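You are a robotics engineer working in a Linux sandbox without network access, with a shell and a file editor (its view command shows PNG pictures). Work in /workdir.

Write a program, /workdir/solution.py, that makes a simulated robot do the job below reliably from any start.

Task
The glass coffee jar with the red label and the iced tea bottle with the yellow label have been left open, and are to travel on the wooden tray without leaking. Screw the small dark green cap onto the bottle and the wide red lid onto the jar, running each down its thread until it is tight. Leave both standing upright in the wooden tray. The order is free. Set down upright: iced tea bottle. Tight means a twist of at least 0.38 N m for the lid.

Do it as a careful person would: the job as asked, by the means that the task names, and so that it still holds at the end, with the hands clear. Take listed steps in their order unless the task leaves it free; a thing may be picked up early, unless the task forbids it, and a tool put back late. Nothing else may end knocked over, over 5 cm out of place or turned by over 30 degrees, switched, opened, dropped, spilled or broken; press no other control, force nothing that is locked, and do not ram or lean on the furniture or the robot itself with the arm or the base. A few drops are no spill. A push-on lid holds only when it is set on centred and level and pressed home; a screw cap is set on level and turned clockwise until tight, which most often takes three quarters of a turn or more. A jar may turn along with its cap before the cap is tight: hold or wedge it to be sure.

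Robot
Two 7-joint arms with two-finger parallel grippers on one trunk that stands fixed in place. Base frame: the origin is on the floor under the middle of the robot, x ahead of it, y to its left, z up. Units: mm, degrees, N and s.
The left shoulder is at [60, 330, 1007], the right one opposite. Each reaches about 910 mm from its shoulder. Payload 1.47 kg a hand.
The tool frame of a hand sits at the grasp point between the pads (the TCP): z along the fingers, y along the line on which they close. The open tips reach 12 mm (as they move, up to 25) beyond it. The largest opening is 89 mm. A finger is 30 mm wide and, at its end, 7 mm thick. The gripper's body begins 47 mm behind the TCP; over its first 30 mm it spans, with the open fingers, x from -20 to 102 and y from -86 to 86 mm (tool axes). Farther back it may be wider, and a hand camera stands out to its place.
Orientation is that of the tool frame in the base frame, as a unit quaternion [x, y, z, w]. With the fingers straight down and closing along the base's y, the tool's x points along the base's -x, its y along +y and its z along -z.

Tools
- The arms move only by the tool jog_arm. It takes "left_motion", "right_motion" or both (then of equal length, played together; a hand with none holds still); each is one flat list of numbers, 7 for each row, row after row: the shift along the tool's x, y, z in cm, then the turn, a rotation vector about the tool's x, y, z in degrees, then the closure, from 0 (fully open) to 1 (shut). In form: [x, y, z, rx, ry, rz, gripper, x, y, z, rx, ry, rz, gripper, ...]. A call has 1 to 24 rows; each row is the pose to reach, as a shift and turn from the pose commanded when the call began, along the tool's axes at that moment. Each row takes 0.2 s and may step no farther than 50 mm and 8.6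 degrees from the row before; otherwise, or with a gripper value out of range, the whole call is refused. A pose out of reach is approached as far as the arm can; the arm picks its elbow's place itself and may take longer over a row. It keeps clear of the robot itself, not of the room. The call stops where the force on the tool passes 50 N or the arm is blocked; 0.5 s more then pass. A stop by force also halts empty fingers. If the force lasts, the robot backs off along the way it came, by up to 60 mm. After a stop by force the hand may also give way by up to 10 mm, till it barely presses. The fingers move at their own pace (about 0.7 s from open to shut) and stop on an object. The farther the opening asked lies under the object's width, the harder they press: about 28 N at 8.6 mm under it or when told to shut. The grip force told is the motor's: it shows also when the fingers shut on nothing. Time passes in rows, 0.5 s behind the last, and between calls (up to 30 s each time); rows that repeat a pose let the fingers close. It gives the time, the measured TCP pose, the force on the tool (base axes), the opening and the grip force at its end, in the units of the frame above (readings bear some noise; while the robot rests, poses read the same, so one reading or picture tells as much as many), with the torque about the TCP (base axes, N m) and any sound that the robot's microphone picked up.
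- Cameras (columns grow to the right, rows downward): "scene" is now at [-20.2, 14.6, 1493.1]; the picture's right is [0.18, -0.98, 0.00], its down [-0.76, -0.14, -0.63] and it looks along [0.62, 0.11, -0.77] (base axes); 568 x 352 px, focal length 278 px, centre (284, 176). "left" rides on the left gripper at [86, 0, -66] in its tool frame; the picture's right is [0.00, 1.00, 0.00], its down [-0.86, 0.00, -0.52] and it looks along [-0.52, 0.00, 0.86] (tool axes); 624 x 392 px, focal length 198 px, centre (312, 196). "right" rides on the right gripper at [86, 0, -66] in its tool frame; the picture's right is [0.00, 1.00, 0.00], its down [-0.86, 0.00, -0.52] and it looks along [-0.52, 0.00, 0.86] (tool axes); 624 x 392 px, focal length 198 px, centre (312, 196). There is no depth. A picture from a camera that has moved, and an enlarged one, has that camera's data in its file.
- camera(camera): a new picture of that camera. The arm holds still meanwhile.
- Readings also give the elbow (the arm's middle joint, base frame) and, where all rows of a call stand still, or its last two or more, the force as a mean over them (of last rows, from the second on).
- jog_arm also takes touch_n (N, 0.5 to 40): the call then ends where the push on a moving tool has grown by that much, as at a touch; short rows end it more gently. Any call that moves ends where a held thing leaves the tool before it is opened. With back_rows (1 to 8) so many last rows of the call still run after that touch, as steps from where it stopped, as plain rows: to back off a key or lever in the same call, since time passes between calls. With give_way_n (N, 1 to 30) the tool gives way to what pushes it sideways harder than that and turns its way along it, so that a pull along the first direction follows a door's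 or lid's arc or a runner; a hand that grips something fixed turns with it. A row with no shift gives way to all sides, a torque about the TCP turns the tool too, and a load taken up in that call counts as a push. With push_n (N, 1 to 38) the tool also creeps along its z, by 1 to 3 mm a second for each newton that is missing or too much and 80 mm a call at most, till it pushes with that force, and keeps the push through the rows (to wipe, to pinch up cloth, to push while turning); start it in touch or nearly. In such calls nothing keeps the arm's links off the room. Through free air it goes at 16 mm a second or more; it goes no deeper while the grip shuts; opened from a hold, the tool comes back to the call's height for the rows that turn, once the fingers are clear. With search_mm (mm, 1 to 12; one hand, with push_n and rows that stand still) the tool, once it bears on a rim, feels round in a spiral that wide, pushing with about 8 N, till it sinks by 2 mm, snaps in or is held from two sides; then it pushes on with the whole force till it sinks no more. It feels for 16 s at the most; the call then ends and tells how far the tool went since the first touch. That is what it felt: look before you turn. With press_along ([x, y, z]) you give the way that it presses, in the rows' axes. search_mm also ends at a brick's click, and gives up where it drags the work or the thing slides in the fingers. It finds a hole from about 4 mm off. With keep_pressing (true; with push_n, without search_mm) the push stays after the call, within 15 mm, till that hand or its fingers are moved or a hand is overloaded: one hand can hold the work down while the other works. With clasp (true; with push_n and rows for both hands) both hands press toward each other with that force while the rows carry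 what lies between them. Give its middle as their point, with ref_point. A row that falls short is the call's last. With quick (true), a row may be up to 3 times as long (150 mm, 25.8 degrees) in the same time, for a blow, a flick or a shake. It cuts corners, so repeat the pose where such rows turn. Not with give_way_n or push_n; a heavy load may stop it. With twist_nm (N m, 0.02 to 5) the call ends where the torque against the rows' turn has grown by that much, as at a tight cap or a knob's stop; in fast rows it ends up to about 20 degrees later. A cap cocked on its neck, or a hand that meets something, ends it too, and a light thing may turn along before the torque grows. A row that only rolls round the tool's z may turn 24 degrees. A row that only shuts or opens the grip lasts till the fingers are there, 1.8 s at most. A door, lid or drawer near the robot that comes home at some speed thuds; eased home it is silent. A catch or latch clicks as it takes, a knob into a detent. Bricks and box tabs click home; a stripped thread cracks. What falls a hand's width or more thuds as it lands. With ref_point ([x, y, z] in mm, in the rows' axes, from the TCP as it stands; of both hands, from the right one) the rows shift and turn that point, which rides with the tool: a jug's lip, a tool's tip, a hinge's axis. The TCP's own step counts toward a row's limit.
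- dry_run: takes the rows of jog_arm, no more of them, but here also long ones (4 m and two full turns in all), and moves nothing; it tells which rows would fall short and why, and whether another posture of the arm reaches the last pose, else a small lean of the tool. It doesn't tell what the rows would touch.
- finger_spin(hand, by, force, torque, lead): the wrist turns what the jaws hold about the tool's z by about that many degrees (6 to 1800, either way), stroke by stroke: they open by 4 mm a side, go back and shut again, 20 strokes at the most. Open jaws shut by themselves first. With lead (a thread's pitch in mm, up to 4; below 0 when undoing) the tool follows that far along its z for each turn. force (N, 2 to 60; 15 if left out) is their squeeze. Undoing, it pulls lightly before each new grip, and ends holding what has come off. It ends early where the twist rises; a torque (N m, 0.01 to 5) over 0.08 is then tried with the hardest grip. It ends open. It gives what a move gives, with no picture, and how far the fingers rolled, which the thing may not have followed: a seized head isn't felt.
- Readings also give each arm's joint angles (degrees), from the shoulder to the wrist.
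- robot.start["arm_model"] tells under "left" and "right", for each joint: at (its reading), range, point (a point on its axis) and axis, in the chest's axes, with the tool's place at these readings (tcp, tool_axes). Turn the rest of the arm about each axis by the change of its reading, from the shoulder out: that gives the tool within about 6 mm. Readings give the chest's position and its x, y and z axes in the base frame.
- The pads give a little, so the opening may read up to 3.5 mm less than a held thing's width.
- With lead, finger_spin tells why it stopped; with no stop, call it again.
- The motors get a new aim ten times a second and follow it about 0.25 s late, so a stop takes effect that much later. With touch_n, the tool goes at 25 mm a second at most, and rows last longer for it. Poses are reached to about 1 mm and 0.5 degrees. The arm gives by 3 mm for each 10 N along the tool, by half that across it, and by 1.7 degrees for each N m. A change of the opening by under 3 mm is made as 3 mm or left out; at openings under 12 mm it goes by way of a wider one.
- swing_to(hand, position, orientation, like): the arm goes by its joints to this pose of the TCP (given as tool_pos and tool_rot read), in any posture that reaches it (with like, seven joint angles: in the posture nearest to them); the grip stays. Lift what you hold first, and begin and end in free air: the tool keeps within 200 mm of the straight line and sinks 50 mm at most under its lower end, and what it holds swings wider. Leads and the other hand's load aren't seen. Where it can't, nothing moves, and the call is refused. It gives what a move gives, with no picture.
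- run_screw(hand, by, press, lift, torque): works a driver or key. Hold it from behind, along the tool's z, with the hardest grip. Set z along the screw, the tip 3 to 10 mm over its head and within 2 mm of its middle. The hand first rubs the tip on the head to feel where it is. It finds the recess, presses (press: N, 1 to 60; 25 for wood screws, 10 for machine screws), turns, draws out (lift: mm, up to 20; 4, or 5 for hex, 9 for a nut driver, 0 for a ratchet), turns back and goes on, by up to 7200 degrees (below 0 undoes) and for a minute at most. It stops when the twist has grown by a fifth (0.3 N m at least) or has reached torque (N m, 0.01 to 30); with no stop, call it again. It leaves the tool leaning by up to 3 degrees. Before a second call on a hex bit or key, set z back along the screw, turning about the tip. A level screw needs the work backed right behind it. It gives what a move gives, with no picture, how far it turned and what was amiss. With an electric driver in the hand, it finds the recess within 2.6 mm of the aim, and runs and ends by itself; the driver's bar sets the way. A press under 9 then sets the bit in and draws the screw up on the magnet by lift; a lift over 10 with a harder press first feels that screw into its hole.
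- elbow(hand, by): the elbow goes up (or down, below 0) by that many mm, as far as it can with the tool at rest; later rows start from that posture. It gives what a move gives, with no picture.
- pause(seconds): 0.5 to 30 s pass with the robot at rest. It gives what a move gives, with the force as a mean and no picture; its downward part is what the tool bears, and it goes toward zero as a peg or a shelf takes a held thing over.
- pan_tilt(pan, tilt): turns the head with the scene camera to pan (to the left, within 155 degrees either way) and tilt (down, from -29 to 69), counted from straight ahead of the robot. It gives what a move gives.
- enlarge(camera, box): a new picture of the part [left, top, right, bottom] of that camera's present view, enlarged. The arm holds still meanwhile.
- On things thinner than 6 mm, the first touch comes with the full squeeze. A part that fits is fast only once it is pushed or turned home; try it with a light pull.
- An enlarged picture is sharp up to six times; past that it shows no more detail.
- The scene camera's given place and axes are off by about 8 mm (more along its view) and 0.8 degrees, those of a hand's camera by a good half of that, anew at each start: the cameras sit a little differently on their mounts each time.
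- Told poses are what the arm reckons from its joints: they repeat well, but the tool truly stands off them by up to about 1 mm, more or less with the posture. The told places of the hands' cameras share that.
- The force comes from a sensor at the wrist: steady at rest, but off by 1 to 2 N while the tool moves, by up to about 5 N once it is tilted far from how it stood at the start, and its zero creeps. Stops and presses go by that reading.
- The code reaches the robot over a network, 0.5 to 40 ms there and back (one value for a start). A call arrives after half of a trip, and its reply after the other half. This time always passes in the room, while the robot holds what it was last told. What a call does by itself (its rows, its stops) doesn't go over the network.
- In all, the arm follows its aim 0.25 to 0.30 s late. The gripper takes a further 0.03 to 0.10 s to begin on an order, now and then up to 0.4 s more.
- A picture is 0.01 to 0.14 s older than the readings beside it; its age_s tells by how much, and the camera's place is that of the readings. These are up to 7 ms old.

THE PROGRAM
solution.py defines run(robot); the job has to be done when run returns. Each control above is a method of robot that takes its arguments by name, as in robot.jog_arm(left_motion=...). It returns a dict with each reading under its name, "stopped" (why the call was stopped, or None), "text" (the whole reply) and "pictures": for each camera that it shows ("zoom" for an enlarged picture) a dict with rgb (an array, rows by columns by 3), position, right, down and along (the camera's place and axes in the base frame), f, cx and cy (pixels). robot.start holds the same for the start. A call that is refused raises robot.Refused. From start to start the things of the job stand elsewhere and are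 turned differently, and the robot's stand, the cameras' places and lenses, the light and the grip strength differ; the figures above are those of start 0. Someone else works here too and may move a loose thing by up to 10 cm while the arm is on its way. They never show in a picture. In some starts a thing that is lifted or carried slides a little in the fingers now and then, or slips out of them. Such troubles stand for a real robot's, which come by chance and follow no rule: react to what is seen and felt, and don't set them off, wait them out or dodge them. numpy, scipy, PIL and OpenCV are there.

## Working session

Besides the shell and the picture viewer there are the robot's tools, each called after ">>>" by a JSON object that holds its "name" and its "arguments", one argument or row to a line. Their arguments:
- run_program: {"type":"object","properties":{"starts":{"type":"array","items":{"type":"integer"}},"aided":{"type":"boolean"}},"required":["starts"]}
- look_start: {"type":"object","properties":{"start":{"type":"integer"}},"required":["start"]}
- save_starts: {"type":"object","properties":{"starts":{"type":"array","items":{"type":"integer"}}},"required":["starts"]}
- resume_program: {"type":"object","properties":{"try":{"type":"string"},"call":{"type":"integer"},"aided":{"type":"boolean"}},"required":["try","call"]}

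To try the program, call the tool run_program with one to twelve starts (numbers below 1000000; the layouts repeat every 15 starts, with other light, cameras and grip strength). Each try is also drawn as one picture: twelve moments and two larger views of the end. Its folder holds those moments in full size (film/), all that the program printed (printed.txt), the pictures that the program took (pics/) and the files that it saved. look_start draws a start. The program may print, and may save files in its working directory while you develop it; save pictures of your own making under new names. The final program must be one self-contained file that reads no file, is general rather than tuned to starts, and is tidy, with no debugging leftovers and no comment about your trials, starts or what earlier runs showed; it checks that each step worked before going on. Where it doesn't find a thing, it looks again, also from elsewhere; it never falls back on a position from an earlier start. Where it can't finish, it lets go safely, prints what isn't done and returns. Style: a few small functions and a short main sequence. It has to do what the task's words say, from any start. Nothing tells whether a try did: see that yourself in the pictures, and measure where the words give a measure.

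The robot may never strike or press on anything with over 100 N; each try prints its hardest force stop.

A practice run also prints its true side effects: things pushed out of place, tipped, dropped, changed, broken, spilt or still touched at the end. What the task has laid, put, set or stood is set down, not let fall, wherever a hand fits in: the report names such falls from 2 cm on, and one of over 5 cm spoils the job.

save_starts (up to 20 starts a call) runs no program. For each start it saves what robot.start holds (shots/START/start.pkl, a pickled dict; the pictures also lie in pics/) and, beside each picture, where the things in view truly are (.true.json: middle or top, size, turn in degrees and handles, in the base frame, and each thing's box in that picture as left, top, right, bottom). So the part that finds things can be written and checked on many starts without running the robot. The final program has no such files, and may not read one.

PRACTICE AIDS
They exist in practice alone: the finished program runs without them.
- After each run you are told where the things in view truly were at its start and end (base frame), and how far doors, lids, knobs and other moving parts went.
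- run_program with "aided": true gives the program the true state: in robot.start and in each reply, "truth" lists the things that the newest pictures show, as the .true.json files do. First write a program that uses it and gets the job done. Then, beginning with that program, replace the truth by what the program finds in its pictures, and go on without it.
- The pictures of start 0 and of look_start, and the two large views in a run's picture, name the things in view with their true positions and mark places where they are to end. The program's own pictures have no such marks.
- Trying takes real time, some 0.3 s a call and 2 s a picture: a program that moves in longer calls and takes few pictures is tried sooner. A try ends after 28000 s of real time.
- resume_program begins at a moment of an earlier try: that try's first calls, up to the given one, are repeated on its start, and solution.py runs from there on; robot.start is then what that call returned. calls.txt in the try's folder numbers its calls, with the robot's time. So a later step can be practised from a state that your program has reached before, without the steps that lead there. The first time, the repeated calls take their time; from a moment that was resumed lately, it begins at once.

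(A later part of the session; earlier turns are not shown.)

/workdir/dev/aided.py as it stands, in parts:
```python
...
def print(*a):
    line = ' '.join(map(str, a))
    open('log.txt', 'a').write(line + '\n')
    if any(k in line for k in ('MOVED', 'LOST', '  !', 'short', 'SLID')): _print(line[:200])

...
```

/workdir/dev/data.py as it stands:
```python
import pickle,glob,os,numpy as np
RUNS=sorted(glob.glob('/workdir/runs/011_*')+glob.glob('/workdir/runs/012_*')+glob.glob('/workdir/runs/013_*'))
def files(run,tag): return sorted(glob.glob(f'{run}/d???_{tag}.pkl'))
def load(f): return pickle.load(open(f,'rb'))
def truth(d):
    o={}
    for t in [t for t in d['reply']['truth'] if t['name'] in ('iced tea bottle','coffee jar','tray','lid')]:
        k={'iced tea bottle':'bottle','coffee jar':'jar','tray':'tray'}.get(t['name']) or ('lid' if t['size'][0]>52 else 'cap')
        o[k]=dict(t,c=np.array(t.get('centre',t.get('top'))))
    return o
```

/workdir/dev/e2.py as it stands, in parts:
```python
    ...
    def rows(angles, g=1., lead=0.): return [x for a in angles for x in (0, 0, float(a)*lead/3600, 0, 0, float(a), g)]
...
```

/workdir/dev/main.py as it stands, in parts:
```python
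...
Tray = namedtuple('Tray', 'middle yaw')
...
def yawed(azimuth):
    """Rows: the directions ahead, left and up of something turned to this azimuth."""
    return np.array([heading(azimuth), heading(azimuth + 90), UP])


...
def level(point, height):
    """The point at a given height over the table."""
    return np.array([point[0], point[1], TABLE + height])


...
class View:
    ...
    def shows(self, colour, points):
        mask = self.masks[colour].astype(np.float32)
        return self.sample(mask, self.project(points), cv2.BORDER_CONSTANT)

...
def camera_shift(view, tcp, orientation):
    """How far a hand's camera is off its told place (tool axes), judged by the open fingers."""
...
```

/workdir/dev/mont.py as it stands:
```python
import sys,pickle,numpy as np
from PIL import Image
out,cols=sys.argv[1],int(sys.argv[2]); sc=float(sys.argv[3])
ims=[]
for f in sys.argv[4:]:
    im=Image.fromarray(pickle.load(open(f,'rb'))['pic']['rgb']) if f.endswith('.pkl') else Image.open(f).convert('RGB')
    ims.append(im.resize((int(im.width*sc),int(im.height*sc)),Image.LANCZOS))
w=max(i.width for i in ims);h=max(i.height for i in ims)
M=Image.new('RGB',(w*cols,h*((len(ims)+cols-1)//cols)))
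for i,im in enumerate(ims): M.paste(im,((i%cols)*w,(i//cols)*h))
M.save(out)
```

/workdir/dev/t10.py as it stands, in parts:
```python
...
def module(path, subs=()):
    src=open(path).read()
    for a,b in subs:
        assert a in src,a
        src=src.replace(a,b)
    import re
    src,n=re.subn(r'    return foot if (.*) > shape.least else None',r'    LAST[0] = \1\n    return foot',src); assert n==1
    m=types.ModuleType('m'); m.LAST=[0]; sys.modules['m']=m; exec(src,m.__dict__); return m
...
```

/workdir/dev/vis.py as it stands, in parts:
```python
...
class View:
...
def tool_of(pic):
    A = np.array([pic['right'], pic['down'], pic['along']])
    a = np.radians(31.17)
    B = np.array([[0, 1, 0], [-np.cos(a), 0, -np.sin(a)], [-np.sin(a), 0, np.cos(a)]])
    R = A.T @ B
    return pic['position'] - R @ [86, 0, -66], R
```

```bash
cd /workdir && for s in 101 103 104 105; do echo "=== $s"; grep -n -B12 -m2 '^!!' runs/015_start$s/log.txt | cut -c1-230; done
```

```text
=== 101
210-   FIND coffee jar [ 780.2 -164.9  900. ] (0.37, 1.0) shift [ 230.2 -164.9    0. ] 
211-#165 picture d031 scene vessels
212-   FIND green cap [ 708.1 -151.  1096. ] (0.58, 1.0) shift [ 158.1 -151.     0. ] 
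213-#166 t=239.4 jog r 1  [ 398.  -379.9 1250.3] F [0.2 0.1 0.1] T -0.01 gap 88.8 0.1 
214-#167 t=243.0 swi r 0 {'hand': 'right'} [ 479.8 -100.1 1249.9] F [0.1 0.1 0. ] T -0.02 gap 88.8 0.1 
215-#168 t=244.9 jog r 6  [ 683.  -143.4 1169.7] F [0.6 0.1 0.1] T -0.03 gap 88.8 0.0 
216-#169 picture d032 right hold_vessel
217-   FIND coffee jar None None shift None 
218->> release_vessel
219-#170 t=245.7 jog r 1  [ 682.7 -143.5 1170.2] F [ 0.4 -0.2  0.3] T 0.01 gap 88.8 0.1 
220-#171 t=247.6 jog r 6  [ 479.5  -99.3 1249.4] F [0.  0.3 0.3] T -0.06 gap 88.8 0.0 
221-#172 t=251.2 swi r 0 {'hand': 'right'} [ 399.5 -380.  1250.2] F [ 0.  -0.1 -0.1] T 0.01 gap 88.8 0.0 
222:!! hold_vessel Trouble('the coffee jar is not where it was')
--
225-   FIND coffee jar [ 781.  -164.9  900. ] (0.37, 1.0) shift [ 231.  -164.9    0. ] 
226-#174 picture d034 scene vessels
227-   FIND green cap [ 708.1 -151.  1096. ] (0.57, 1.0) shift [ 158.1 -151.     0. ] 
228-#175 t=252.2 jog r 1  [ 399.8 -380.1 1250.2] F [ 0.  -0.2 -0.1] T 0.02 gap 88.8 0.1 
229-#176 t=255.8 swi r 0 {'hand': 'right'} [ 479.8  -99.8 1250.3] F [-0.3 -0.1  0.3] T -0.03 gap 88.8 0.1 
230-#177 t=257.7 jog r 6  [ 683.8 -145.1 1169.1] F [ 0.3 -0.2 -0.3] T 0.0 gap 88.8 0.1 
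231-#178 picture d035 right hold_vessel
232-   FIND coffee jar None None shift None 
233->> release_vessel
234-#179 t=258.5 jog r 1  [ 683.6 -144.9 1169.6] F [ 0.3 -0.2  0.1] T 0.02 gap 88.8 0.0 
235-#180 t=260.4 jog r 6  [ 478.7  -99.3 1248.7] F [0.3 0.  0.1] T 0.0 gap 88.8 0.0 
236-#181 t=264.3 swi r 0 {'hand': 'right'} [ 400.4 -380.4 1250.1] F [ 0.1 -0.2  0. ] T 0.02 gap 88.8 0.0 
237:!! hold_vessel Trouble('the coffee jar is not where it was')
=== 103
40-   FIND iced tea bottle [478.8 -74.7 900. ] (0.79, 1.0) shift [-71.2 -74.7   0. ] 
41-#33 picture d008 scene vessels
42-   FIND coffee jar [592.6 123.8 900. ] (0.37, 1.0) shift [ 42.6 123.8   0. ] 
43-#34 t=49.3 jog l 1  [ 400.3  380.3 1249.6] F [0.3 0.2 0. ] T -0.01 gap 88.8 0.1 
44-#35 t=53.2 swi l 0 {'hand': 'left'} [ 480.1   99.8 1250. ] F [ 0.7  0.  -0.5] T -0.09 gap 88.8 0.1 
45-#36 t=55.2 jog l 6  [ 379.6  -58.8 1170. ] F [ 0.3  0.1 -0.3] T -0.04 gap 88.8 0.0 
46-#37 picture d009 left hold_vessel
47-   FIND iced tea bottle None None shift None 
48->> release_vessel
49-#38 t=56.0 jog l 1  [ 379.8  -58.6 1170.2] F [ 0.4  0.4 -0.7] T -0.09 gap 88.8 0.1 
50-#39 t=57.8 jog l 6  [ 479.4   99.3 1250.4] F [ 0.8 -0.2 -0.5] T -0.09 gap 88.8 0.1 
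51-#40 t=61.9 swi l 0 {'hand': 'left'} [ 400.   379.8 1250.1] F [ 0.4  0.5 -0.4] T -0.03 gap 88.8 0.1 
52:!! hold_vessel Trouble('the iced tea bottle is not where it was')
--
55-   FIND iced tea bottle [478.8 -75.5 900. ] (0.79, 1.0) shift [-71.2 -75.5   0. ] 
56-#42 picture d011 scene vessels
57-   FIND coffee jar [593.4 123.8 900. ] (0.36, 1.0) shift [ 43.4 123.8   0. ] 
58-#43 t=62.8 jog l 1  [ 399.8  379.9 1250.2] F [0.2 0.2 0. ] T -0.01 gap 88.8 0.1 
59-#44 t=66.9 swi l 0 {'hand': 'left'} [ 480.   100.  1249.7] F [ 0.6 -0.1 -0.6] T -0.08 gap 88.8 0.1 
60-#45 t=68.6 jog l 6  [ 380.6  -60.2 1170. ] F [ 0.6  0.4 -0.3] T -0.08 gap 88.8 0.0 
61-#46 picture d012 left hold_vessel
62-   FIND iced tea bottle None None shift None 
63->> release_vessel
64-#47 t=69.5 jog l 1  [ 380.5  -60.3 1170.3] F [ 0.4  0.1 -0.3] T -0.03 gap 88.8 0.1 
65-#48 t=71.4 jog l 6  [ 480.2  100.1 1250.5] F [ 0.5 -0.5 -0.9] T -0.06 gap 88.8 0.0 
66-#49 t=75.1 swi l 0 {'hand': 'left'} [ 399.9  380.  1249.5] F [ 0.3  0.1 -0.1] T 0.01 gap 88.8 0.0 
67:!! hold_vessel Trouble('the iced tea bottle is not where it was')
=== 104
190-   FIND coffee jar [435.2  69.2 900. ] (0.31, 1.0) shift [-114.8   69.2    0. ] 
191-#150 picture d028 scene vessels
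192-   FIND green cap [ 675.3   65.  1096. ] (0.39, 1.0) shift [125.3  65.    0. ] 
193-#151 t=228.5 jog r 1  [ 397.8 -380.3 1250.8] F [-0.3  0.2 -0.6] T -0.01 gap 88.8 0.1 
194-#152 t=232.3 swi r 0 {'hand': 'right'} [ 479.7  -99.4 1249.7] F [-1.   0.2 -1.8] T -0.05 gap 88.8 0.1 
195-#153 t=234.1 jog r 6  [ 337.3   48.2 1170.7] F [-0.6  0.4 -1.2] T -0.04 gap 88.8 0.0 
196-#154 picture d029 right hold_vessel
197-   FIND coffee jar None None shift None 
198->> release_vessel
199-#155 t=234.9 jog r 1  [ 337.5   48.2 1170.2] F [-0.7  0.4 -1.3] T -0.06 gap 88.8 0.1 
200-#156 t=236.6 jog r 6  [ 480.2  -99.7 1250.2] F [-1.1  0.4 -1.3] T -0.05 gap 88.8 0.0 
201-#157 t=240.3 swi r 0 {'hand': 'right'} [ 400.  -380.  1250.3] F [-0.4  0.2 -0.2] T 0.0 gap 88.8 0.1 
202:!! hold_vessel Trouble('the coffee jar is not where it was')
=== 105
35-   FIND iced tea bottle [ 556.6 -112.9  900. ] (0.88, 1.0) shift [   6.6 -112.9    0. ] 
36-#28 picture d008 scene vessels
37-   FIND coffee jar [554.3  27.4 900. ] (0.35, 1.0) shift [ 4.3 27.4  0. ] 
38-#29 t=40.8 jog l 1  [ 399.4  380.2 1249.9] F [-0.2 -0.5  0.1] T 0.04 gap 88.8 0.1 
39-#30 t=44.6 swi l 0 {'hand': 'left'} [ 479.4   99.5 1249.8] F [-0.4 -1.4 -0.1] T 0.2 gap 88.8 0.0 
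40-#31 t=46.4 jog l 6  [ 458.1 -101.3 1170.3] F [-0.5 -1.4  0.1] T 0.19 gap 88.8 0.0 
41-#32 picture d009 left hold_vessel
42-   FIND iced tea bottle None None shift None 
43->> release_vessel
44-#33 t=47.2 jog l 1  [ 458.1 -100.7 1170.2] F [-0.3 -1.1  0.1] T 0.15 gap 88.8 0.1 
45-#34 t=49.0 jog l 6  [ 479.4   99.6 1251.5] F [-0.8 -1.9  0. ] T 0.28 gap 88.8 0.1 
46-#35 t=52.8 swi l 0 {'hand': 'left'} [ 400.   380.3 1250.1] F [-0.2 -0.4  0. ] T 0.03 gap 88.8 0.1 
47:!! hold_vessel Trouble('the iced tea bottle is not where it was')
```

```bash
cd /workdir && R=runs/015_start; python dev/mont.py /tmp/m.png 2 1 ${R}101/d030*.pkl ${R}101/d032*.pkl ${R}103/d009*.pkl ${R}104/d029*.pkl ${R}105/d009*.pkl ${R}103/d007*.pkl; grep -n -B14 -A32 'left the tool' runs/015_start101/log.txt | head -70 | cut -c1-250
```

```text
486-#349 t=548.3 swi r 0 {'hand': 'right'} [ 479.8  -99.9 1249.9] F [ 0.  -0.3  0. ] T 0.05 gap 88.8 0.1 
487-#350 t=550.2 jog r 6  [ 682.  -143.8 1169.7] F [-0.1 -0.6 -0.2] T 0.07 gap 88.8 0.1 
488-#351 picture d079 right hold_vessel
489-   FIND coffee jar None None shift None 
490->> release_vessel
491-#352 t=551.0 jog r 1  [ 681.6 -143.8 1170.2] F [-0.2 -0.7 -0.2] T 0.09 gap 88.8 0.0 
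492-#353 t=553.6 jog r 6  [ 481.   -98.9 1250.9] F [ 0.1 -0.3 -0.5] T 0.04 gap 88.8 0.1 
493-#354 t=558.0 swi r 0 {'hand': 'right'} [ 401.  -379.7 1249.7] F [ 0.2 -0.6 -0.4] T 0.07 gap 88.8 0.0 
494-!! hold_vessel Trouble('the coffee jar is not where it was')
495-#355 t=559.6 jog l 5  [ 400.3  380.3 1248.8] F [0.  0.3 0.3] T -0.05 gap 58.3 2.8 
496->> pick_cap
497-#356 picture d080 scene survey
498-   FIND red lid None None shift None 
499-#357 t=560.2 jog r 5  [ 400.7 -375.1 1250.6] F [ 0.2 -0.1 -0.3] T 0.03 gap 88.8 0.1 
500:!! pick_cap Trouble('the right arm was stopped in row 1 (left hand): the held thing left the tool; the commanded pose is now the measured one')
501->> pick_cap
502-#358 picture d081 scene survey
503-   FIND red lid [388.3 395.9 900. ] (0.62, 1.0) shift [-161.7  395.9    0. ] 
504-#359 picture d082 scene vessels
505-   FIND green cap [ 708.1 -151.6 1096. ] (0.59, 1.0) shift [ 158.1 -151.6    0. ] 
506-   FIND coffee jar [ 780.2 -164.9  900. ] (0.36, 1.0) shift [ 230.2 -164.9    0. ] 
507-#360 t=562.0 jog l 1  [ 400.1  380.2 1250.1] F [0.2 0.4 0.4] T -0.06 gap 88.8 0.2 
508-#361 t=563.7 jog l 6  [ 388.3  395.7 1170.1] F [-0.2  0.1  0.2] T -0.01 gap 88.8 0.0 
509-#362 picture d083 left pick_cap
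510-   FIND red lid [380.8 383.5 900. ] (0.53, 1.0) shift [ -7.5 -12.4   0. ] 
511-#363 t=564.6 jog l 1  [ 380.7  383.5 1169.6] F [0.4 0.1 0.7] T -0.02 gap 88.8 0.0 
512-#364 t=573.1 jog l 20 {'touch_n': 6} [381.1 383.6 970. ] F [0.2 0.1 0.2] T -0.02 gap 88.8 0.2 
513-#365 picture d084 left pick_cap
514-   FIND red lid [379.2 382.7 900. ] (0.59, 1.0) shift [-1.6 -0.8  0. ] 
515-#366 t=574.1 jog l 1  [379.  382.9 960.5] F [0.  0.4 0.6] T -0.02 gap 88.8 0.2 
516-#367 t=576.2 jog l 4 {'touch_n': 6} [379.3 382.8 922. ] F [0.1 0.2 0.2] T -0.01 gap 88.8 0.1 
517-#368 t=576.9 jog l 1  [379.2 382.9 922. ] F [0.3 0.3 0.2] T -0.01 gap 88.8 0.0 
518-#369 t=578.6 jog l 1  [379.7 382.9 923.3] F [-0.2  0.2  2.8] T -0.01 gap 65.2 26.9 
519-#370 t=580.6 jog l 7  [ 378.8  382.8 1169.8] F [0.1 0.2 0.2] T -0.02 gap 65.2 27.4 
520-#371 t=581.5 jog l 2  [ 421.1  400.1 1200.1] F [0.1 0.2 0.5] T -0.02 gap 65.2 27.8 
521->> hold_vessel
522-#372 picture d085 scene survey
523-   FIND coffee jar [ 779.5 -164.2  900. ] (0.38, 1.0) shift [ 229.5 -164.2    0. ] 
524-#373 picture d086 scene vessels
525-   FIND green cap [ 708.7 -151.6 1096. ] (0.59, 1.0) shift [ 158.7 -151.6    0. ] 
526-#374 t=582.4 jog r 1  [ 400.7 -375.2 1250.6] F [-0.1  0.2 -0.5] T 0.0 gap 88.8 0.1 
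527-#375 t=586.1 swi r 0 {'hand': 'right'} [ 479.7  -99.9 1249.1] F [ 0.4 -0.2 -0.3] T 0.05 gap 88.8 0.1 
528-#376 t=588.0 jog r 6  [ 682.7 -143.6 1169.9] F [ 0.4  0.1 -0.3] T -0.01 gap 88.8 0.1 
529-#377 picture d087 right hold_vessel
530-   FIND coffee jar None None shift None 
531->> release_vessel
532-#378 t=588.8 jog r 1  [ 682.5 -143.3 1170.4] F [ 0.3 -0.2  0. ] T 0.02 gap 88.8 0.1 
```

View /tmp/m.png

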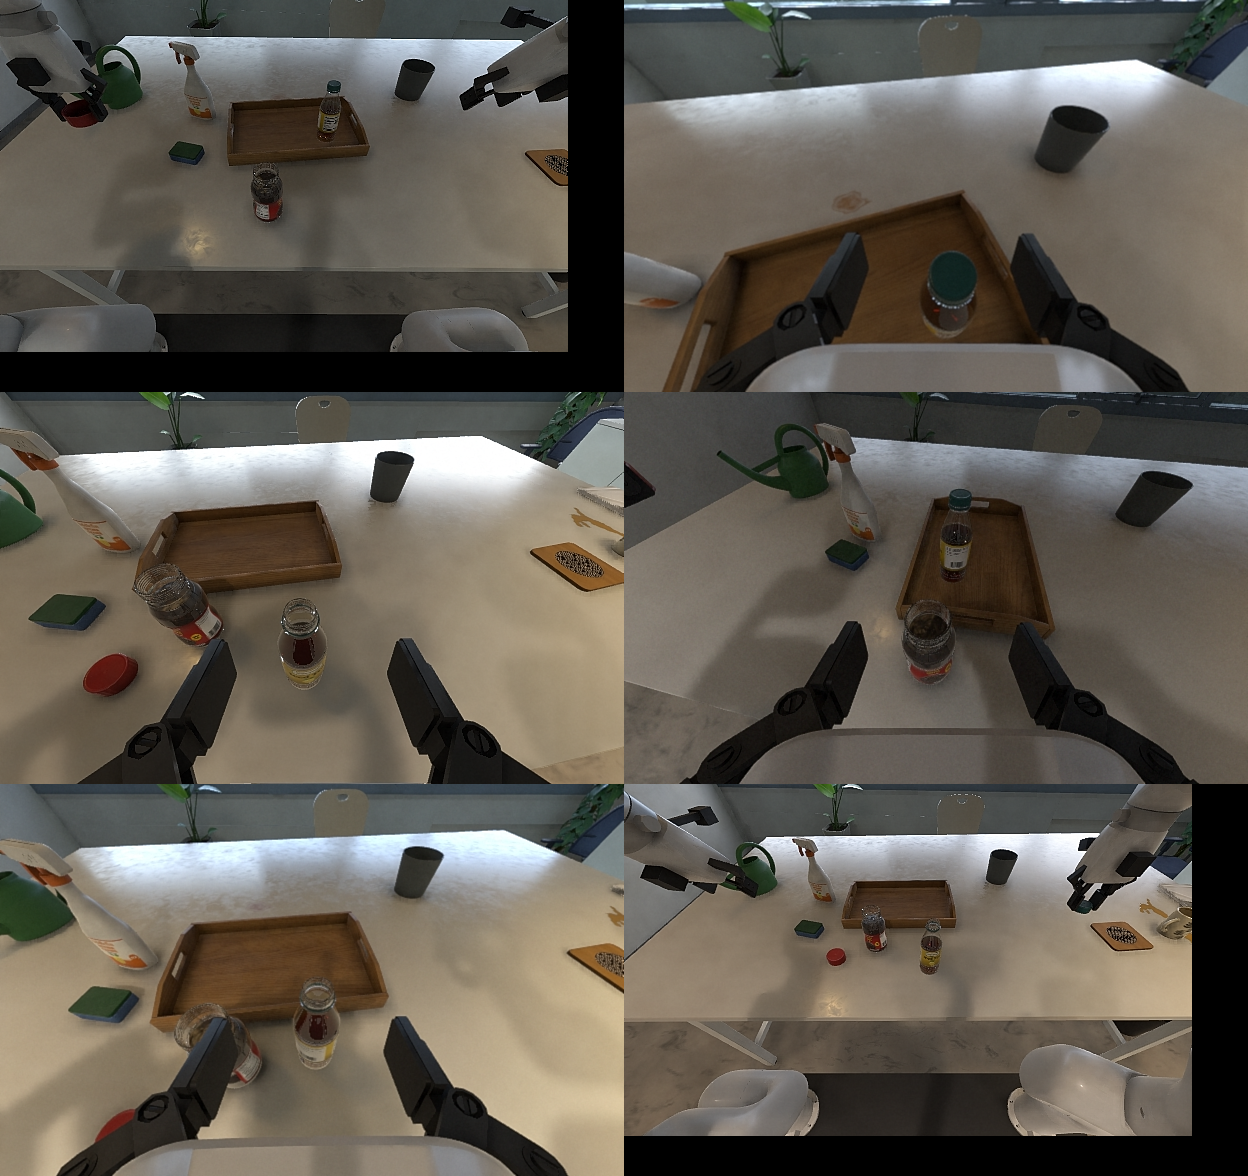

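```bash
cd /workdir && for s in 101 102; do echo "=== $s"; grep -n -B9 -A12 -m1 'left the tool' runs/015_start$s/log.txt | cut -c1-250; done; grep -n -i "thud\|sound\|heard" runs/015_start10*/log.txt | cut -c1-250; echo; grep -n -B22 -A3 -m1 'does not seat' runs/015_start100/log.txt | cut -c1-300;  grep -n -B14 -A10 -m1 'fell short' runs/015_start100/log.txt | cut -c1-300
```

```text
=== 101
491-#352 t=551.0 jog r 1  [ 681.6 -143.8 1170.2] F [-0.2 -0.7 -0.2] T 0.09 gap 88.8 0.0 
492-#353 t=553.6 jog r 6  [ 481.   -98.9 1250.9] F [ 0.1 -0.3 -0.5] T 0.04 gap 88.8 0.1 
493-#354 t=558.0 swi r 0 {'hand': 'right'} [ 401.  -379.7 1249.7] F [ 0.2 -0.6 -0.4] T 0.07 gap 88.8 0.0 
494-!! hold_vessel Trouble('the coffee jar is not where it was')
495-#355 t=559.6 jog l 5  [ 400.3  380.3 1248.8] F [0.  0.3 0.3] T -0.05 gap 58.3 2.8 
496->> pick_cap
497-#356 picture d080 scene survey
498-   FIND red lid None None shift None 
499-#357 t=560.2 jog r 5  [ 400.7 -375.1 1250.6] F [ 0.2 -0.1 -0.3] T 0.03 gap 88.8 0.1 
500:!! pick_cap Trouble('the right arm was stopped in row 1 (left hand): the held thing left the tool; the commanded pose is now the measured one')
501->> pick_cap
502-#358 picture d081 scene survey
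503-   FIND red lid [388.3 395.9 900. ] (0.62, 1.0) shift [-161.7  395.9    0. ] 
504-#359 picture d082 scene vessels
505-   FIND green cap [ 708.1 -151.6 1096. ] (0.59, 1.0) shift [ 158.1 -151.6    0. ] 
506-   FIND coffee jar [ 780.2 -164.9  900. ] (0.36, 1.0) shift [ 230.2 -164.9    0. ] 
507-#360 t=562.0 jog l 1  [ 400.1  380.2 1250.1] F [0.2 0.4 0.4] T -0.06 gap 88.8 0.2 
508-#361 t=563.7 jog l 6  [ 388.3  395.7 1170.1] F [-0.2  0.1  0.2] T -0.01 gap 88.8 0.0 
509-#362 picture d083 left pick_cap
510-   FIND red lid [380.8 383.5 900. ] (0.53, 1.0) shift [ -7.5 -12.4   0. ] 
511-#363 t=564.6 jog l 1  [ 380.7  383.5 1169.6] F [0.4 0.1 0.7] T -0.02 gap 88.8 0.0 
512-#364 t=573.1 jog l 20 {'touch_n': 6} [381.1 383.6 970. ] F [0.2 0.1 0.2] T -0.02 gap 88.8 0.2 
=== 102
296-   FIND red lid [ 524.5  192.5 1041. ] (0.44, 1.0) shift [24.5 19.6  0. ] 
297-#237 t=350.6 jog l 2  [ 473.1  208.2 1109. ] F [-1.8 -1.6  0.6] T 0.21 gap 88.4 0.1 
298-#238 picture d039 left take_vessel
299-   FIND red lid [ 524.9  192.8 1041. ] (0.48, 1.0) shift [0.5 0.3 0. ] 
300-#239 t=354.2 jog l 8 {'touch_n': 6} [ 521.3  194.  1057.7] F [-2.  -1.3  0.4] T 0.19 gap 88.4 0.1 
301-#240 t=355.7 jog l 1  [ 521.2  194.1 1058. ] F [-1.9 -1.4  0.2] T 0.19 gap 65.6 27.9 
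302-#241 t=356.6 jog l 1  [ 520.3  194.4 1072.5] F [-2.  -1.4 -4.9] T 0.2 gap 65.6 27.2 
303->> bring_over
304-#242 t=357.8 jog l 3  [ 521.8  193.9 1140.7] F [-1.9 -1.7  0.5] T 0.23 gap 0.0 22.5 
305:!! bring_over Trouble('the left arm was stopped in row 3 (left hand): the held thing left the tool; the commanded pose is now the measured one')
306->> set_down
307-#243 t=359.6 jog l 1  [ 521.8  193.8 1140.3] F [-1.9 -1.6  0.2] T 0.22 gap 88.9 0.0 
308-#244 t=361.0 jog l 4  [ 483.1  204.5 1201.2] F [-1.9 -1.4  0. ] T 0.2 gap 88.9 0.1 
309-#245 picture d040 left carry
310-#246 t=362.2 jog l 3  [ 386.9  232.8 1259.9] F [-1.7 -1.4  0.4] T 0.18 gap 88.9 0.1 
311-#247 t=363.7 jog l 4  [ 400.1  380.7 1250. ] F [-0.8 -1.   0.5] T 0.09 gap 88.9 0.1 
312-!! carry Trouble('the left arm was stopped in row 3 (left hand): the held thing left the tool; the commanded pose is now the measured one')
313->> in_tray
314-#248 picture d041 scene survey
315-   TRAY Tray(middle=array([715.,  85., 909.]), yaw=90)
316-#249 picture d042 scene survey
317-   FIND red lid [ 502.2  169.1 1045.5] (0.44, 1.0) shift [-47.8 169.1   0. ] 

46-   FIND iced tea bottle [ 476.6 -189.9  900. ] (0.75, 0.79) shift [-0.7  0.2  0. ] 
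47-#36 t=64.6 jog l 5 {'touch_n': 6} [ 425.3 -173.9  998.2] F [-0.1 -1.9 -1.3] T 0.28 gap 88.7 0.0 
48-#37 picture d011 left hold_vessel
49-   FIND iced tea bottle [ 485.4 -192.3  900. ] (0.55, 1.0) shift [ 8.8 -2.3  0. ] 
50-#38 t=65.6 jog l 1  [ 432.  -177.   998.5] F [-0.2 -1.9 -1.4] T 0.28 gap 88.7 0.0 
51-#39 t=66.3 jog l 1  [ 433.1 -176.7  998.4] F [ 0.  -1.7 -1.5] T 0.26 gap 88.7 0.1 
52-#40 t=67.1 jog l 1  [ 432.6 -176.9  997.4] F [-0.2 -2.  -1.4] T 0.29 gap 88.7 0.0 
53-#41 t=67.8 jog l 1  [ 431.9 -176.8  998.2] F [-0.2 -1.8 -1.3] T 0.27 gap 88.7 0.1 
54-#42 t=70.6 jog l 6 {'touch_n': 6} [ 485.7 -192.   997.9] F [-0.3 -2.  -1.1] T 0.3 gap 88.7 0.0 
55-#43 t=71.3 jog l 1  [ 485.7 -192.1  998. ] F [ 0.  -1.8 -1.2] T 0.27 gap 88.7 0.0 
56-#44 t=73.0 jog l 1  [ 485.4 -192.   998.1] F [ 0.1 -1.5 -0.7] T 0.24 gap 62.7 27.2 
57->> set_cap_on
58-#45 t=75.0 jog r 6  [ 484.8 -192.4 1169.8] F [-0.1  0.5  0. ] T -0.01 gap 40.5 28.1 
59-#46 picture d012 right set_cap_on
60-   FIND green cap [ 484.1 -192.8 1142.5] (0.45, 1.0) shift [-0.7 -0.4 -0.5] 
61-#47 t=76.2 jog r 1  [ 486.5 -192.  1138.9] F [-0.2  0.5  0.3] T -0.01 gap 40.5 28.1 
62-#48 t=76.9 jog r 1  [ 486.5 -190.7 1138. ] F [0.  0.5 0. ] T -0.01 gap 40.5 27.4 
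63-#49 t=77.6 jog r 1  [ 485.5 -191.6 1138.2] F [0.  0.2 0. ] T 0.0 gap 40.5 27.7 
64-#50 t=79.2 jog r 8 {'touch_n': 3} [ 485.8 -191.9 1130. ] F [0.2 0.6 0.4] T -0.01 gap 40.5 27.8 
65-#51 t=80.2 jog r 5 {'touch_n': 3} [ 485.7 -191.8 1130. ] F [-0.1  0.4  0.1] T 0.0 gap 40.5 27.8 
66-#52 t=97.4 jog r 2 {'push_n': 8, 'search_mm': 5} [ 489.  -195.9 1130.4] F [4.4 2.9 8.2] T -0.09 gap 40.5 27.6 
67-#53 t=114.1 jog r 2 {'push_n': 8, 'search_mm': 9} [ 490.8 -204.  1130. ] F [1.5 2.8 7.6] T -0.02 gap 40.5 28.0 
68:!! set_cap_on Trouble('the green cap does not seat')
69-#54 t=115.0 jog r 2  [ 490.  -204.8 1163.5] F [-0.1  0.4 -0.4] T 0.0 gap 40.5 27.3 
70-#55 t=116.8 jog r 6  [ 399.4 -380.5 1249.4] F [ 0.2  0.8 -0.3] T -0.07 gap 40.5 28.0 
71->> release_vessel
357->> take_vessel
358-#282 t=470.3 jog l 1  [ 399.7  379.9 1250.6] F [-0.1 -0.5 -1. ] T 0.05 gap 88.7 0.1 
359-#283 t=472.6 jog l 8  [ 413.8   95.6 1167.6] F [ 0.4 -0.6 -0.5] T 0.04 gap 88.7 0.1 
360-#284 picture d048 left take_vessel
361-   FIND red lid [ 461.9   71.5 1041. ] (0.51, 1.0) shift [3.6 6.3 0. ] 
362-#285 t=473.7 jog l 2  [ 416.8  100.3 1108. ] F [-0.1 -0.7 -1. ] T 0.08 gap 88.7 0.1 
363-#286 picture d049 left take_vessel
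364-   FIND red lid [ 462.4   71.6 1041. ] (0.52, 1.0) shift [0.5 0.1 0. ] 
365-#287 t=477.2 jog l 8 {'touch_n': 6} [ 459.9   73.8 1058.2] F [ 0.2 -0.5 -0.5] T 0.06 gap 88.7 0.0 
366-#288 t=478.9 jog l 1  [ 459.5   73.6 1058.5] F [-0.8 -0.7 -0.9] T 0.07 gap 64.8 28.2 
367-#289 t=479.8 jog l 1  [ 459.    73.9 1072.5] F [-0.1 -0.8 -5.9] T 0.07 gap 64.8 28.0 
368->> bring_over
369-#290 t=480.9 jog l 3  [ 459.4   75.  1140.9] F [ 0.2 -0.7 -5.9] T 0.08 gap 65.3 27.7 
370-#291 t=484.5 jog l 18  [ 812.   -10.9 1141.7] F [ 0.1 -0.9 -4.2] T 0.09 gap 65.3 27.7 
371:!! bring_over Trouble('the left arm fell short')
372->> set_down
373-#292 t=488.9 jog l 19 {'touch_n': 3} [ 812.8   -9.5 1082.5] F [ 0.2 -0.6 -5.7] T 0.07 gap 65.3 28.0 
374-#293 t=490.9 jog l 18 {'touch_n': 3} [ 811.7  -11.2 1067.5] F [ 0.4 -0.9 -4.6] T 0.08 gap 65.3 27.8 
375-#294 t=492.0 jog l 13 {'touch_n': 3} [ 811.9  -11.4 1067.4] F [ 0.  -0.6 -3.3] T 0.07 gap 65.3 28.0 
376-#295 t=493.1 jog l 1  [ 811.9  -11.4 1067.6] F [ 0.1 -0.8 -0.8] T 0.09 gap 88.7 0.0 
377-#296 t=494.6 jog l 4  [ 774.9    6.4 1127.3] F [ 0.  -0.5 -0.7] T 0.07 gap 88.7 0.1 
378-#297 picture d050 left carry
379-#298 t=496.6 jog l 3  [ 685.4   47.5 1186.5] F [ 0.1 -0.5 -1. ] T 0.06 gap 88.7 0.1 
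380-#299 t=500.3 jog l 12  [ 399.9  380.1 1252. ] F [-0.2 -0.6 -0.8] T 0.06 gap 88.7 0.0 
381-!! carry Trouble('the left arm fell short')
```

```bash
cd /workdir && sed -n 150,166p runs/015_start101/calls.txt | cut -c1-260; cat runs/015_start102/printed.txt
```

```text
150 216.0 s jog_arm
151 217.8 s jog_arm
152 217.8 s camera
153 218.6 s jog_arm
154 227.1 s jog_arm
155 227.2 s camera
156 228.1 s jog_arm
157 228.8 s jog_arm
158 229.6 s jog_arm
159 231.7 s jog_arm
160 232.4 s jog_arm
161 234.1 s jog_arm
162 236.1 s jog_arm
163 237.3 s jog_arm
164 237.3 s camera
165 237.3 s camera
166 239.4 s jog_arm
coffee jar: the left arm was stopped in row 3 (left hand): the held thing left the tool; the commanded pose is now the measured one; trying again
iced tea bottle: tight, in the tray
coffee jar: tight, in the tray
```

```bash
cd /workdir && for s in 100 101 102 103 104 105; do echo "=== $s"; grep -A1 -h 'picture.*\(bring_over\|survey\)' runs/015_start$s/log.txt | grep -B1 TRAY | grep -v '^--' | paste - - | sed 's/Tray(middle=array//; s/picture//' | cut -c1-90 | awk '{$1=$1};1' | uniq -f3 | tr '\n' ';'; echo; done; grep -A22 -m1 'bring_over' runs/015_start100/log.txt | cut -c1-150
```

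```text
=== 100
#161 d023 scene survey TRAY ([ 800., -120., 909.]), yaw=18);#176 d030 right bring_over TRAY ([870., -95., 909.]), yaw=18);#179 d031 right bring_over TRAY ([ 825., -110., 909.]), yaw=18);#277 d043 scene survey TRAY ([ 800., -120., 909.]), yaw=18);#279 d045 scene survey TRAY ([ 805., -120., 909.]), yaw=18);#300 d051 scene survey TRAY ([ 800., -120., 909.]), yaw=18);#302 d053 scene survey TRAY ([ 805., -120., 909.]), yaw=18);#307 d056 scene survey TRAY ([ 800., -120., 909.]), yaw=18);
=== 101
#109 d013 scene survey TRAY ([740., -35., 909.]), yaw=96);#124 d020 right bring_over TRAY ([735., -30., 909.]), yaw=96);#309 d065 scene survey TRAY ([740., -35., 909.]), yaw=96);
=== 102
#108 d013 scene survey TRAY ([705., 85., 909.]), yaw=90);#123 d020 right bring_over TRAY ([745., 100., 909.]), yaw=87);#229 d033 scene survey TRAY ([715., 85., 909.]), yaw=90);#231 d035 scene survey TRAY ([710., 85., 909.]), yaw=90);#248 d041 scene survey TRAY ([715., 85., 909.]), yaw=90);#263 d048 left bring_over TRAY ([740., 90., 909.]), yaw=87);#266 d049 left bring_over TRAY None;#267 d050 scene bring_over TRAY ([710., 85., 909.]), yaw=90);#276 d052 scene survey TRAY ([715., 85., 909.]), yaw=90);
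=== 103
#321 d065 scene survey TRAY ([875., 35., 909.]), yaw=93);#336 d072 left bring_over TRAY None;#337 d073 scene bring_over TRAY ([865., 35., 909.]), yaw=93);#496 d098 scene survey TRAY ([865., 35., 909.]), yaw=93);#511 d105 right bring_over TRAY None;#512 d106 scene bring_over TRAY ([900., -45., 909.]), yaw=3);#521 d108 scene survey TRAY ([860., 45., 909.]), yaw=93);
=== 104
#105 d013 scene survey TRAY ([770., 15., 909.]), yaw=3);#120 d020 right bring_over TRAY None;#121 d021 scene bring_over TRAY ([750., 15., 909.]), yaw=3);#235 d036 scene survey TRAY ([750., 15., 909.]), yaw=3);#250 d043 left bring_over TRAY None;#251 d044 scene bring_over TRAY ([725., 15., 909.]), yaw=3);#260 d046 scene survey TRAY None;#262 d047 left survey TRAY ([735., 25., 909.]), yaw=3);#265 d049 scene survey TRAY None;#267 d050 left survey TRAY ([735., 25., 909.]), yaw=3);
=== 105
#119 d016 scene survey TRAY ([795., -45., 909.]), yaw=90);#121 d018 scene survey TRAY ([790., -45., 909.]), yaw=90);#134 d023 right bring_over TRAY ([785., -25., 909.]), yaw=90);#235 d035 scene survey TRAY ([790., -45., 909.]), yaw=87);#250 d042 left bring_over TRAY ([785., -75., 909.]), yaw=90);#259 d044 scene survey TRAY ([785., -45., 909.]), yaw=93);
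>> bring_over
#174 t=307.8 jog r 3  [ 473.7 -193.7 1186.6] F [ 0.   0.6 -4.7] T -0.09 gap 40.5 27.7 
#175 t=310.3 jog r 9  [ 672.8 -129.  1186.2] F [-0.4  0.5 -4.6] T -0.09 gap 40.5 27.8 
#176 picture d030 right bring_over
   TRAY Tray(middle=array([870., -95., 909.]), yaw=18)
#177 t=311.3 jog r 1  [ 673.1 -129.3 1185. ] F [-0.3  0.7 -4.2] T -0.09 gap 40.5 28.2 
#178 t=312.6 jog r 3  [ 742.3 -105.2 1185.3] F [-0.5  0.5 -4.8] T -0.07 gap 40.5 27.6 
#179 picture d031 right bring_over
   TRAY Tray(middle=array([ 825., -110.,  909.]), yaw=18)
>> set_down
#180 t=317.1 jog r 18 {'touch_n': 3} [ 742.4 -105.8 1131.6] F [-0.1  0.4 -4.3] T -0.06 gap 40.5 27.5 
#181 t=319.6 jog r 17 {'touch_n': 3} [ 742.6 -105.3 1111.8] F [ 0.5  0.6 -2.5] T -0.07 gap 40.5 27.5 
#182 t=320.7 jog r 11 {'touch_n': 3} [ 742.7 -105.2 1111.9] F [-0.2  0.6 -1.7] T -0.08 gap 40.5 27.2 
#183 t=321.8 jog r 1  [ 742.8 -105.1 1111.9] F [-0.3  0.8  0. ] T -0.1 gap 65.3 0.1 
#184 t=323.2 jog r 4  [ 704.8 -117.6 1171.3] F [-0.1  0.4 -0.4] T -0.07 gap 65.3 0.0 
#185 picture d032 right carry
#186 t=325.1 jog r 3  [ 610.1 -148.8 1230.8] F [-0.2  0.5  0.1] T -0.07 gap 65.3 0.0 
#187 t=327.4 jog r 8  [ 399.8 -380.1 1250.9] F [-0.4  0.5  0.4] T -0.06 gap 65.3 0.1 
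   FIND green cap [ 744.6 -105.1 1100.5] (0.48, 1.0) shift [-2.  -1.6  0. ] 
>> pick_cap
#188 picture d033 scene survey
   FIND red lid [451.9 164.3 900. ] (0.62, 1.0) shift [-98.1 164.3   0. ] 
#189 picture d034 scene vessels
```

```bash
cd /workdir && cat > dev/ds.py <<'EOF'
"""dataset over the runs of the vision program (014 on); truth from the layouts"""
import sys,glob,json,pickle,re,os,numpy as np
sys.path.insert(0,'/workdir/dev')
from vis import tool_of
from t10 import module
np.set_printoptions(precision=2,suppress=True,linewidth=200)
def layouts():
    L={}
    def add(k,ts):
        for t in ts:
            key={'iced tea bottle':'bottle','coffee jar':'jar','tray':'tray'}.get(t['name']) or (t['name']=='lid' and ('lid' if t['size'][0]>52 else 'cap'))
            if key: L.setdefault(k,{}).setdefault(key,np.r_[(t.get('centre') or t['top'])[:2],900.,t.get('turn',t.get('yaw',0))])
    for r in sorted(glob.glob('/workdir/runs/01[123]_*')):
        add(int(r.split('start')[1])%15,pickle.load(open(sorted(glob.glob(r+'/d???_i_scene.pkl'))[0],'rb'))['reply']['truth'])
    return L
def pics(m,runs):
    """yields run, file, tag, view, start, reply"""
    for r in runs:
        sh={}
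        for f in sorted(glob.glob(r+'/d???_*.pkl')):
            d=pickle.load(open(f,'rb')); p=d['pic']; tag=os.path.basename(f)[5:-4]
            if d['cam']=='scene': yield r,f,'scene',tag,(lambda p=p:m.View(p)); continue
            tcp,R=tool_of(p)
            if tag=='calibrate':
                c=f[:-4]+'.cal'
                if not os.path.exists(c):
                    from scipy.spatial.transform import Rotation
                    pickle.dump(m.camera_shift(m.View(p),tcp,Rotation.from_matrix(R)),open(c,'wb'))
                sh[d['cam']]=pickle.load(open(c,'rb')); continue
            yield r,f,d['cam'],tag,(lambda p=p,s=R@sh[d['cam']]:m.View(p,s))
def new_runs(): return [r for r in sorted(glob.glob('/workdir/runs/*')) if int(os.path.basename(r)[:3])>=14 and glob.glob(r+'/d001_calibrate.pkl')]
def start(r): return int(r.split('start')[1].split('_')[0])
if __name__=='__main__':
    r=sorted(glob.glob('/workdir/runs/011_*'))[0]
    print([t for t in pickle.load(open(sorted(glob.glob(r+'/d???_i_scene.pkl'))[0],'rb'))['reply']['truth'] if t['name']=='tray'])
    print(sorted({os.path.basename(f)[5:-4] for f in glob.glob(r+'/d???_*')}))
    for k,v in sorted(layouts().items()): print(k,{a:b[[0,1,3]].round().tolist() for a,b in v.items()})
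EOF
python dev/ds.py
```

```text
[{'name': 'tray', 'top': [827.0, -73.0, 909.0], 'size': [428.0, 278.0], 'yaw': 6.0}]
['c_capat', 'c_capheld', 'c_caphigh', 'c_caplift', 'c_caplow', 'c_cat', 'c_chigh', 'c_clift', 'c_cnear', 'c_full', 'c_nhigh', 'c_nside', 'c_ntop', 'c_otherover', 'c_over', 'c_park', 'c_park2', 'c_placed', 'c_scene', 'c_scene2', 'c_sceneover', 'c_seated', 'c_tight', 'c_vafter', 'c_vat', 'c_vhigh', 'c_vnear', 'c_vpre', 'c_vshut', 'end', 'i_capat', 'i_capheld', 'i_caphigh', 'i_caplift', 'i_caplow', 'i_cat', 'i_chigh', 'i_clift', 'i_cnear', 'i_full', 'i_nhigh', 'i_nside', 'i_ntop', 'i_otherover', 'i_over', 'i_park', 'i_park2', 'i_placed', 'i_scene', 'i_scene2', 'i_sceneover', 'i_seated', 'i_tight', 'i_vafter', 'i_vat', 'i_vhigh', 'i_vnear', 'i_vpre', 'i_vshut']
0 {'bottle': [549.0, -119.0, 117.0], 'jar': [544.0, 20.0, 59.0], 'tray': [780.0, -50.0, -90.0], 'cap': [490.0, -270.0, -90.0], 'lid': [460.0, 170.0, -90.0]}
1 {'bottle': [520.0, -113.0, -158.0], 'jar': [502.0, 78.0, -115.0], 'tray': [827.0, -73.0, 6.0], 'cap': [440.0, -220.0, -90.0], 'lid': [539.0, 220.0, -90.0]}
2 {'bottle': [407.0, -137.0, -142.0], 'jar': [393.0, 90.0, 41.0], 'tray': [754.0, -10.0, 112.0], 'lid': [408.0, 220.0, -90.0], 'cap': [440.0, -220.0, -90.0]}
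3 {'bottle': [431.0, -19.0, 23.0], 'jar': [572.0, 181.0, 102.0], 'tray': [787.0, 50.0, -90.0], 'lid': [467.0, 270.0, -90.0], 'cap': [390.0, -170.0, -90.0]}
4 {'bottle': [463.0, -23.0, -148.0], 'jar': [549.0, 164.0, -111.0], 'tray': [806.0, 38.0, -93.0], 'lid': [452.0, 220.0, -90.0], 'cap': [490.0, -220.0, -90.0]}
5 {'bottle': [557.0, -110.0, -147.0], 'jar': [529.0, 20.0, -174.0], 'tray': [817.0, -90.0, -91.0], 'cap': [440.0, -270.0, -90.0], 'lid': [543.0, 170.0, -90.0]}
6 {'bottle': [528.0, -80.0, 95.0], 'jar': [541.0, 41.0, -170.0], 'tray': [798.0, 0.0, -90.0], 'lid': [478.0, 220.0, -90.0], 'cap': [440.0, -220.0, -90.0]}
7 {'bottle': [433.0, -85.0, 45.0], 'jar': [431.0, 145.0, -3.0], 'tray': [793.0, -4.0, 180.0], 'lid': [440.0, 266.0, -90.0], 'cap': [440.0, -220.0, -90.0]}
8 {'bottle': [528.0, -81.0, -159.0], 'jar': [440.0, 151.0, -141.0], 'tray': [760.0, 41.0, -90.0], 'lid': [440.0, 261.0, -90.0], 'cap': [440.0, -220.0, -90.0]}
9 {'bottle': [370.0, -149.0, 47.0], 'jar': [443.0, -20.0, 115.0], 'tray': [760.0, -92.0, -90.0], 'cap': [440.0, -270.0, -90.0], 'lid': [440.0, 128.0, -90.0]}
10 {'bottle': [479.0, -190.0, -16.0], 'jar': [463.0, 72.0, -157.0], 'tray': [806.0, -114.0, 18.0], 'cap': [390.0, -270.0, -90.0], 'lid': [452.0, 170.0, -90.0]}
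11 {'bottle': [414.0, -124.0, 57.0], 'jar': [384.0, 34.0, -19.0], 'tray': [736.0, -43.0, -83.0], 'cap': [390.0, -270.0, -90.0], 'lid': [454.0, 170.0, -90.0]}
12 {'bottle': [408.0, -42.0, -116.0], 'jar': [525.0, 193.0, -3.0], 'tray': [743.0, 92.0, -92.0], 'lid': [397.0, 270.0, -90.0], 'cap': [440.0, -170.0, -90.0]}
13 {'bottle': [459.0, -60.0, -84.0], 'jar': [571.0, 132.0, -119.0], 'tray': [823.0, 50.0, -90.0], 'lid': [503.0, 270.0, -90.0], 'cap': [440.0, -170.0, -90.0]}
14 {'bottle': [372.0, -60.0, -165.0], 'jar': [420.0, 77.0, -67.0], 'tray': [734.0, 25.0, 3.0], 'lid': [382.0, 220.0, -90.0], 'cap': [440.0, -220.0, -90.0]}
```

```bash
cd /workdir && cat > dev/t12.py <<'EOF'
from ds import *
import data,cv2,collections
m=module('dev/main.py'); L=layouts(); CAL=pickle.load(open('dev/cal.pkl','rb'))
def cases():
    for r in data.RUNS:
        for tag in 'i_scene c_scene end i_sceneover c_sceneover i_chigh c_chigh i_over c_over'.split():
            for f in data.files(r,tag):
                d=data.load(f); p=d['pic']
                yield r,f,tag[2:] or 'end',(m.View(p) if d['cam']=='scene' else m.View(p,tool_of(p)[1]@CAL[r,d['cam']]))
    last=None;n=0
    for r,f,cam,tag,v in pics(m,new_runs()):
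        if r!=last: last=r;n=0
        if tag=='survey' and cam=='scene':
            n+=1
            if n%4==0 and n<30: yield r,f,'scene',v()
        elif tag=='bring_over': yield r,f,'sceneover' if cam=='scene' else 'over',v()
        elif tag=='take_vessel': yield r,f,'chigh',v()
def run(finder,show=30):
    E=collections.defaultdict(list)
    for r,f,tag,v in cases():
        (t,q),T=finder(v),L[start(r)%15]['tray']
        e=np.r_[t.middle[:2]-T[:2],(t.yaw-T[3]+90)%180-90,q]; E[tag].append(e)
        if (np.hypot(*e[:2])>(show+25*('scene' in tag or tag=='d')) or abs(e[2])>6): print('   ',f[14:],e)
    for k,e in E.items():
        e=np.array(e); print(k,len(e),'mean',e.mean(0),'sd',e.std(0),'max',abs(e).max(0),'minq',np.sort(e[:,3])[:4])
def band(view,step=5.,w=20,area=.3):
    x, y = np.meshgrid(np.arange(350, 1200, step), np.arange(-550, 550, step))
    wood = np.minimum(*(view.shows('wood', np.dstack([x, y, np.full_like(x, 900 + height)])) for height in (0, 45)))
    offsets = np.dstack(np.meshgrid(*[np.arange(-320, 321, step)] * 2))
    best=-1
    for yaw in range(0, 180, 3):
        beyond = (abs(offsets @ m.yawed(yaw)[:2, :2].T) - m.TRAY_SIZE / 2).max(-1)
        k=np.where(beyond<0,np.where(beyond>-w,1,area),np.where(beyond<w,-1.,0))
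        score = cv2.filter2D(wood, -1, k/k[k>0].sum(), borderType=cv2.BORDER_CONSTANT)
        if score.max() > best:
            at, best = score.argmax(), score.max()
            tray = m.Tray(m.level((x.flat[at], y.flat[at]), 9), yaw)
    return tray,best
if __name__=='__main__':
    run(lambda v:band(v,area=float(sys.argv[1])))
EOF
(python dev/t12.py 0 > /tmp/a.txt & python dev/t12.py .15 > /tmp/b.txt; wait); cat /tmp/a.txt; echo; cat /tmp/b.txt
```

```text
    015_start100/d029_take_vessel.pkl [-91.   -31.     0.     0.62]
    015_start103/d013_survey.pkl [ 52.   -20.     3.     0.39]
    015_start103/d026_survey.pkl [ 52.  -20.    3.    0.4]
    015_start103/d039_survey.pkl [ 52.  -20.    3.    0.4]
    015_start103/d052_survey.pkl [ 52.   -20.     3.     0.39]
    015_start103/d079_survey.pkl [ -23.   -100.    -87.      0.44]
    015_start103/d092_survey.pkl [ -23.   -100.    -87.      0.43]
    015_start103/d106_bring_over.pkl [107.   -95.   -87.     0.42]
scene 74 mean [ 3.23 -5.28 -2.    0.58] sd [21.31 18.87 14.3   0.09] max [ 52.   100.    87.     0.75] minq [0.39 0.39 0.39 0.4 ]
d 17 mean [ 3.53 -0.35  0.29  0.61] sd [13.63 12.05  1.87  0.05] max [22.   19.    3.    0.69] minq [0.48 0.57 0.57 0.58]
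sceneover 39 mean [ 6.87 -4.72 -1.77  0.59] sd [22.38 18.74 13.96  0.07] max [107.    95.    87.     0.71] minq [0.42 0.43 0.43 0.48]
chigh 58 mean [-3.91  0.74 -0.07  0.61] sd [12.15  7.01  1.23  0.08] max [91.   31.    5.    0.82] minq [0.44 0.44 0.5  0.5 ]
over 47 mean [ 1.4   5.02 -0.15  0.52] sd [5.55 9.69 0.94 0.06] max [19.   25.    3.    0.65] minq [0.44 0.45 0.45 0.45]

    015_start100/d029_take_vessel.pkl [-91.   -31.     0.     0.69]
    015_start103/d013_survey.pkl [ 52.   -20.     3.     0.58]
    015_start103/d026_survey.pkl [ 52.   -20.     3.     0.59]
    015_start103/d039_survey.pkl [ 52.   -20.     3.     0.59]
    015_start103/d052_survey.pkl [ 52.   -20.     3.     0.59]
    015_start103/d066_survey.pkl [ 52.   -20.     3.     0.58]
    015_start103/d106_bring_over.pkl [107.   -95.   -87.     0.56]
scene 74 mean [ 5.19 -2.72  0.68  0.69] sd [21.52 10.49  1.67  0.06] max [52.   22.    3.    0.82] minq [0.58 0.58 0.58 0.58]
d 17 mean [2.94 0.53 0.47 0.66] sd [13.26 11.48  1.88  0.05] max [22.   19.    3.    0.72] minq [0.51 0.6  0.6  0.63]
sceneover 39 mean [ 6.23 -3.82 -1.77  0.69] sd [22.22 18.59 13.94  0.06] max [107.    95.    87.     0.78] minq [0.51 0.56 0.57 0.57]
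chigh 58 mean [-4.    0.91  0.14  0.73] sd [11.99  7.04  0.99  0.07] max [91.   31.    3.    0.89] minq [0.48 0.53 0.6  0.63]
over 47 mean [2.04 4.7  0.11 0.59] sd [ 6.16 10.98  0.88  0.06] max [19.  25.   3.   0.7] minq [0.5  0.51 0.52 0.52]
```

```bash
cd /workdir && cat > dev/t13.py <<'EOF'
from ds import *
from PIL import Image
m=module('dev/main.py')
want=sys.argv[2:]; rows=[]
for r,f,cam,tag,v in pics(m,[r for r in new_runs() if any(w.split('/')[0] in r for w in want)]):
    if any(w in f for w in want):
        V=v(); rgb=pickle.load(open(f,'rb'))['pic']['rgb']; a=np.zeros((392,1248,3),np.uint8); h,w=rgb.shape[:2]
        a[:h,:w]=rgb; c=np.zeros_like(rgb)
        for k,col in dict(dark=(70,70,70),wood=(170,110,50),yellow=(255,255,0),red=(255,0,0),green=(0,200,0)).items():
            if k in sys.argv[1]: c[V.masks[k]]=col
        a[:h,624:624+w]=c; rows.append(a)
Image.fromarray(np.vstack(rows)).save('/tmp/m.png')
EOF
python dev/t13.py wood,red,yellow,green,dark 100/d029 103/d079 104/d046
```

```text
(no output)
```

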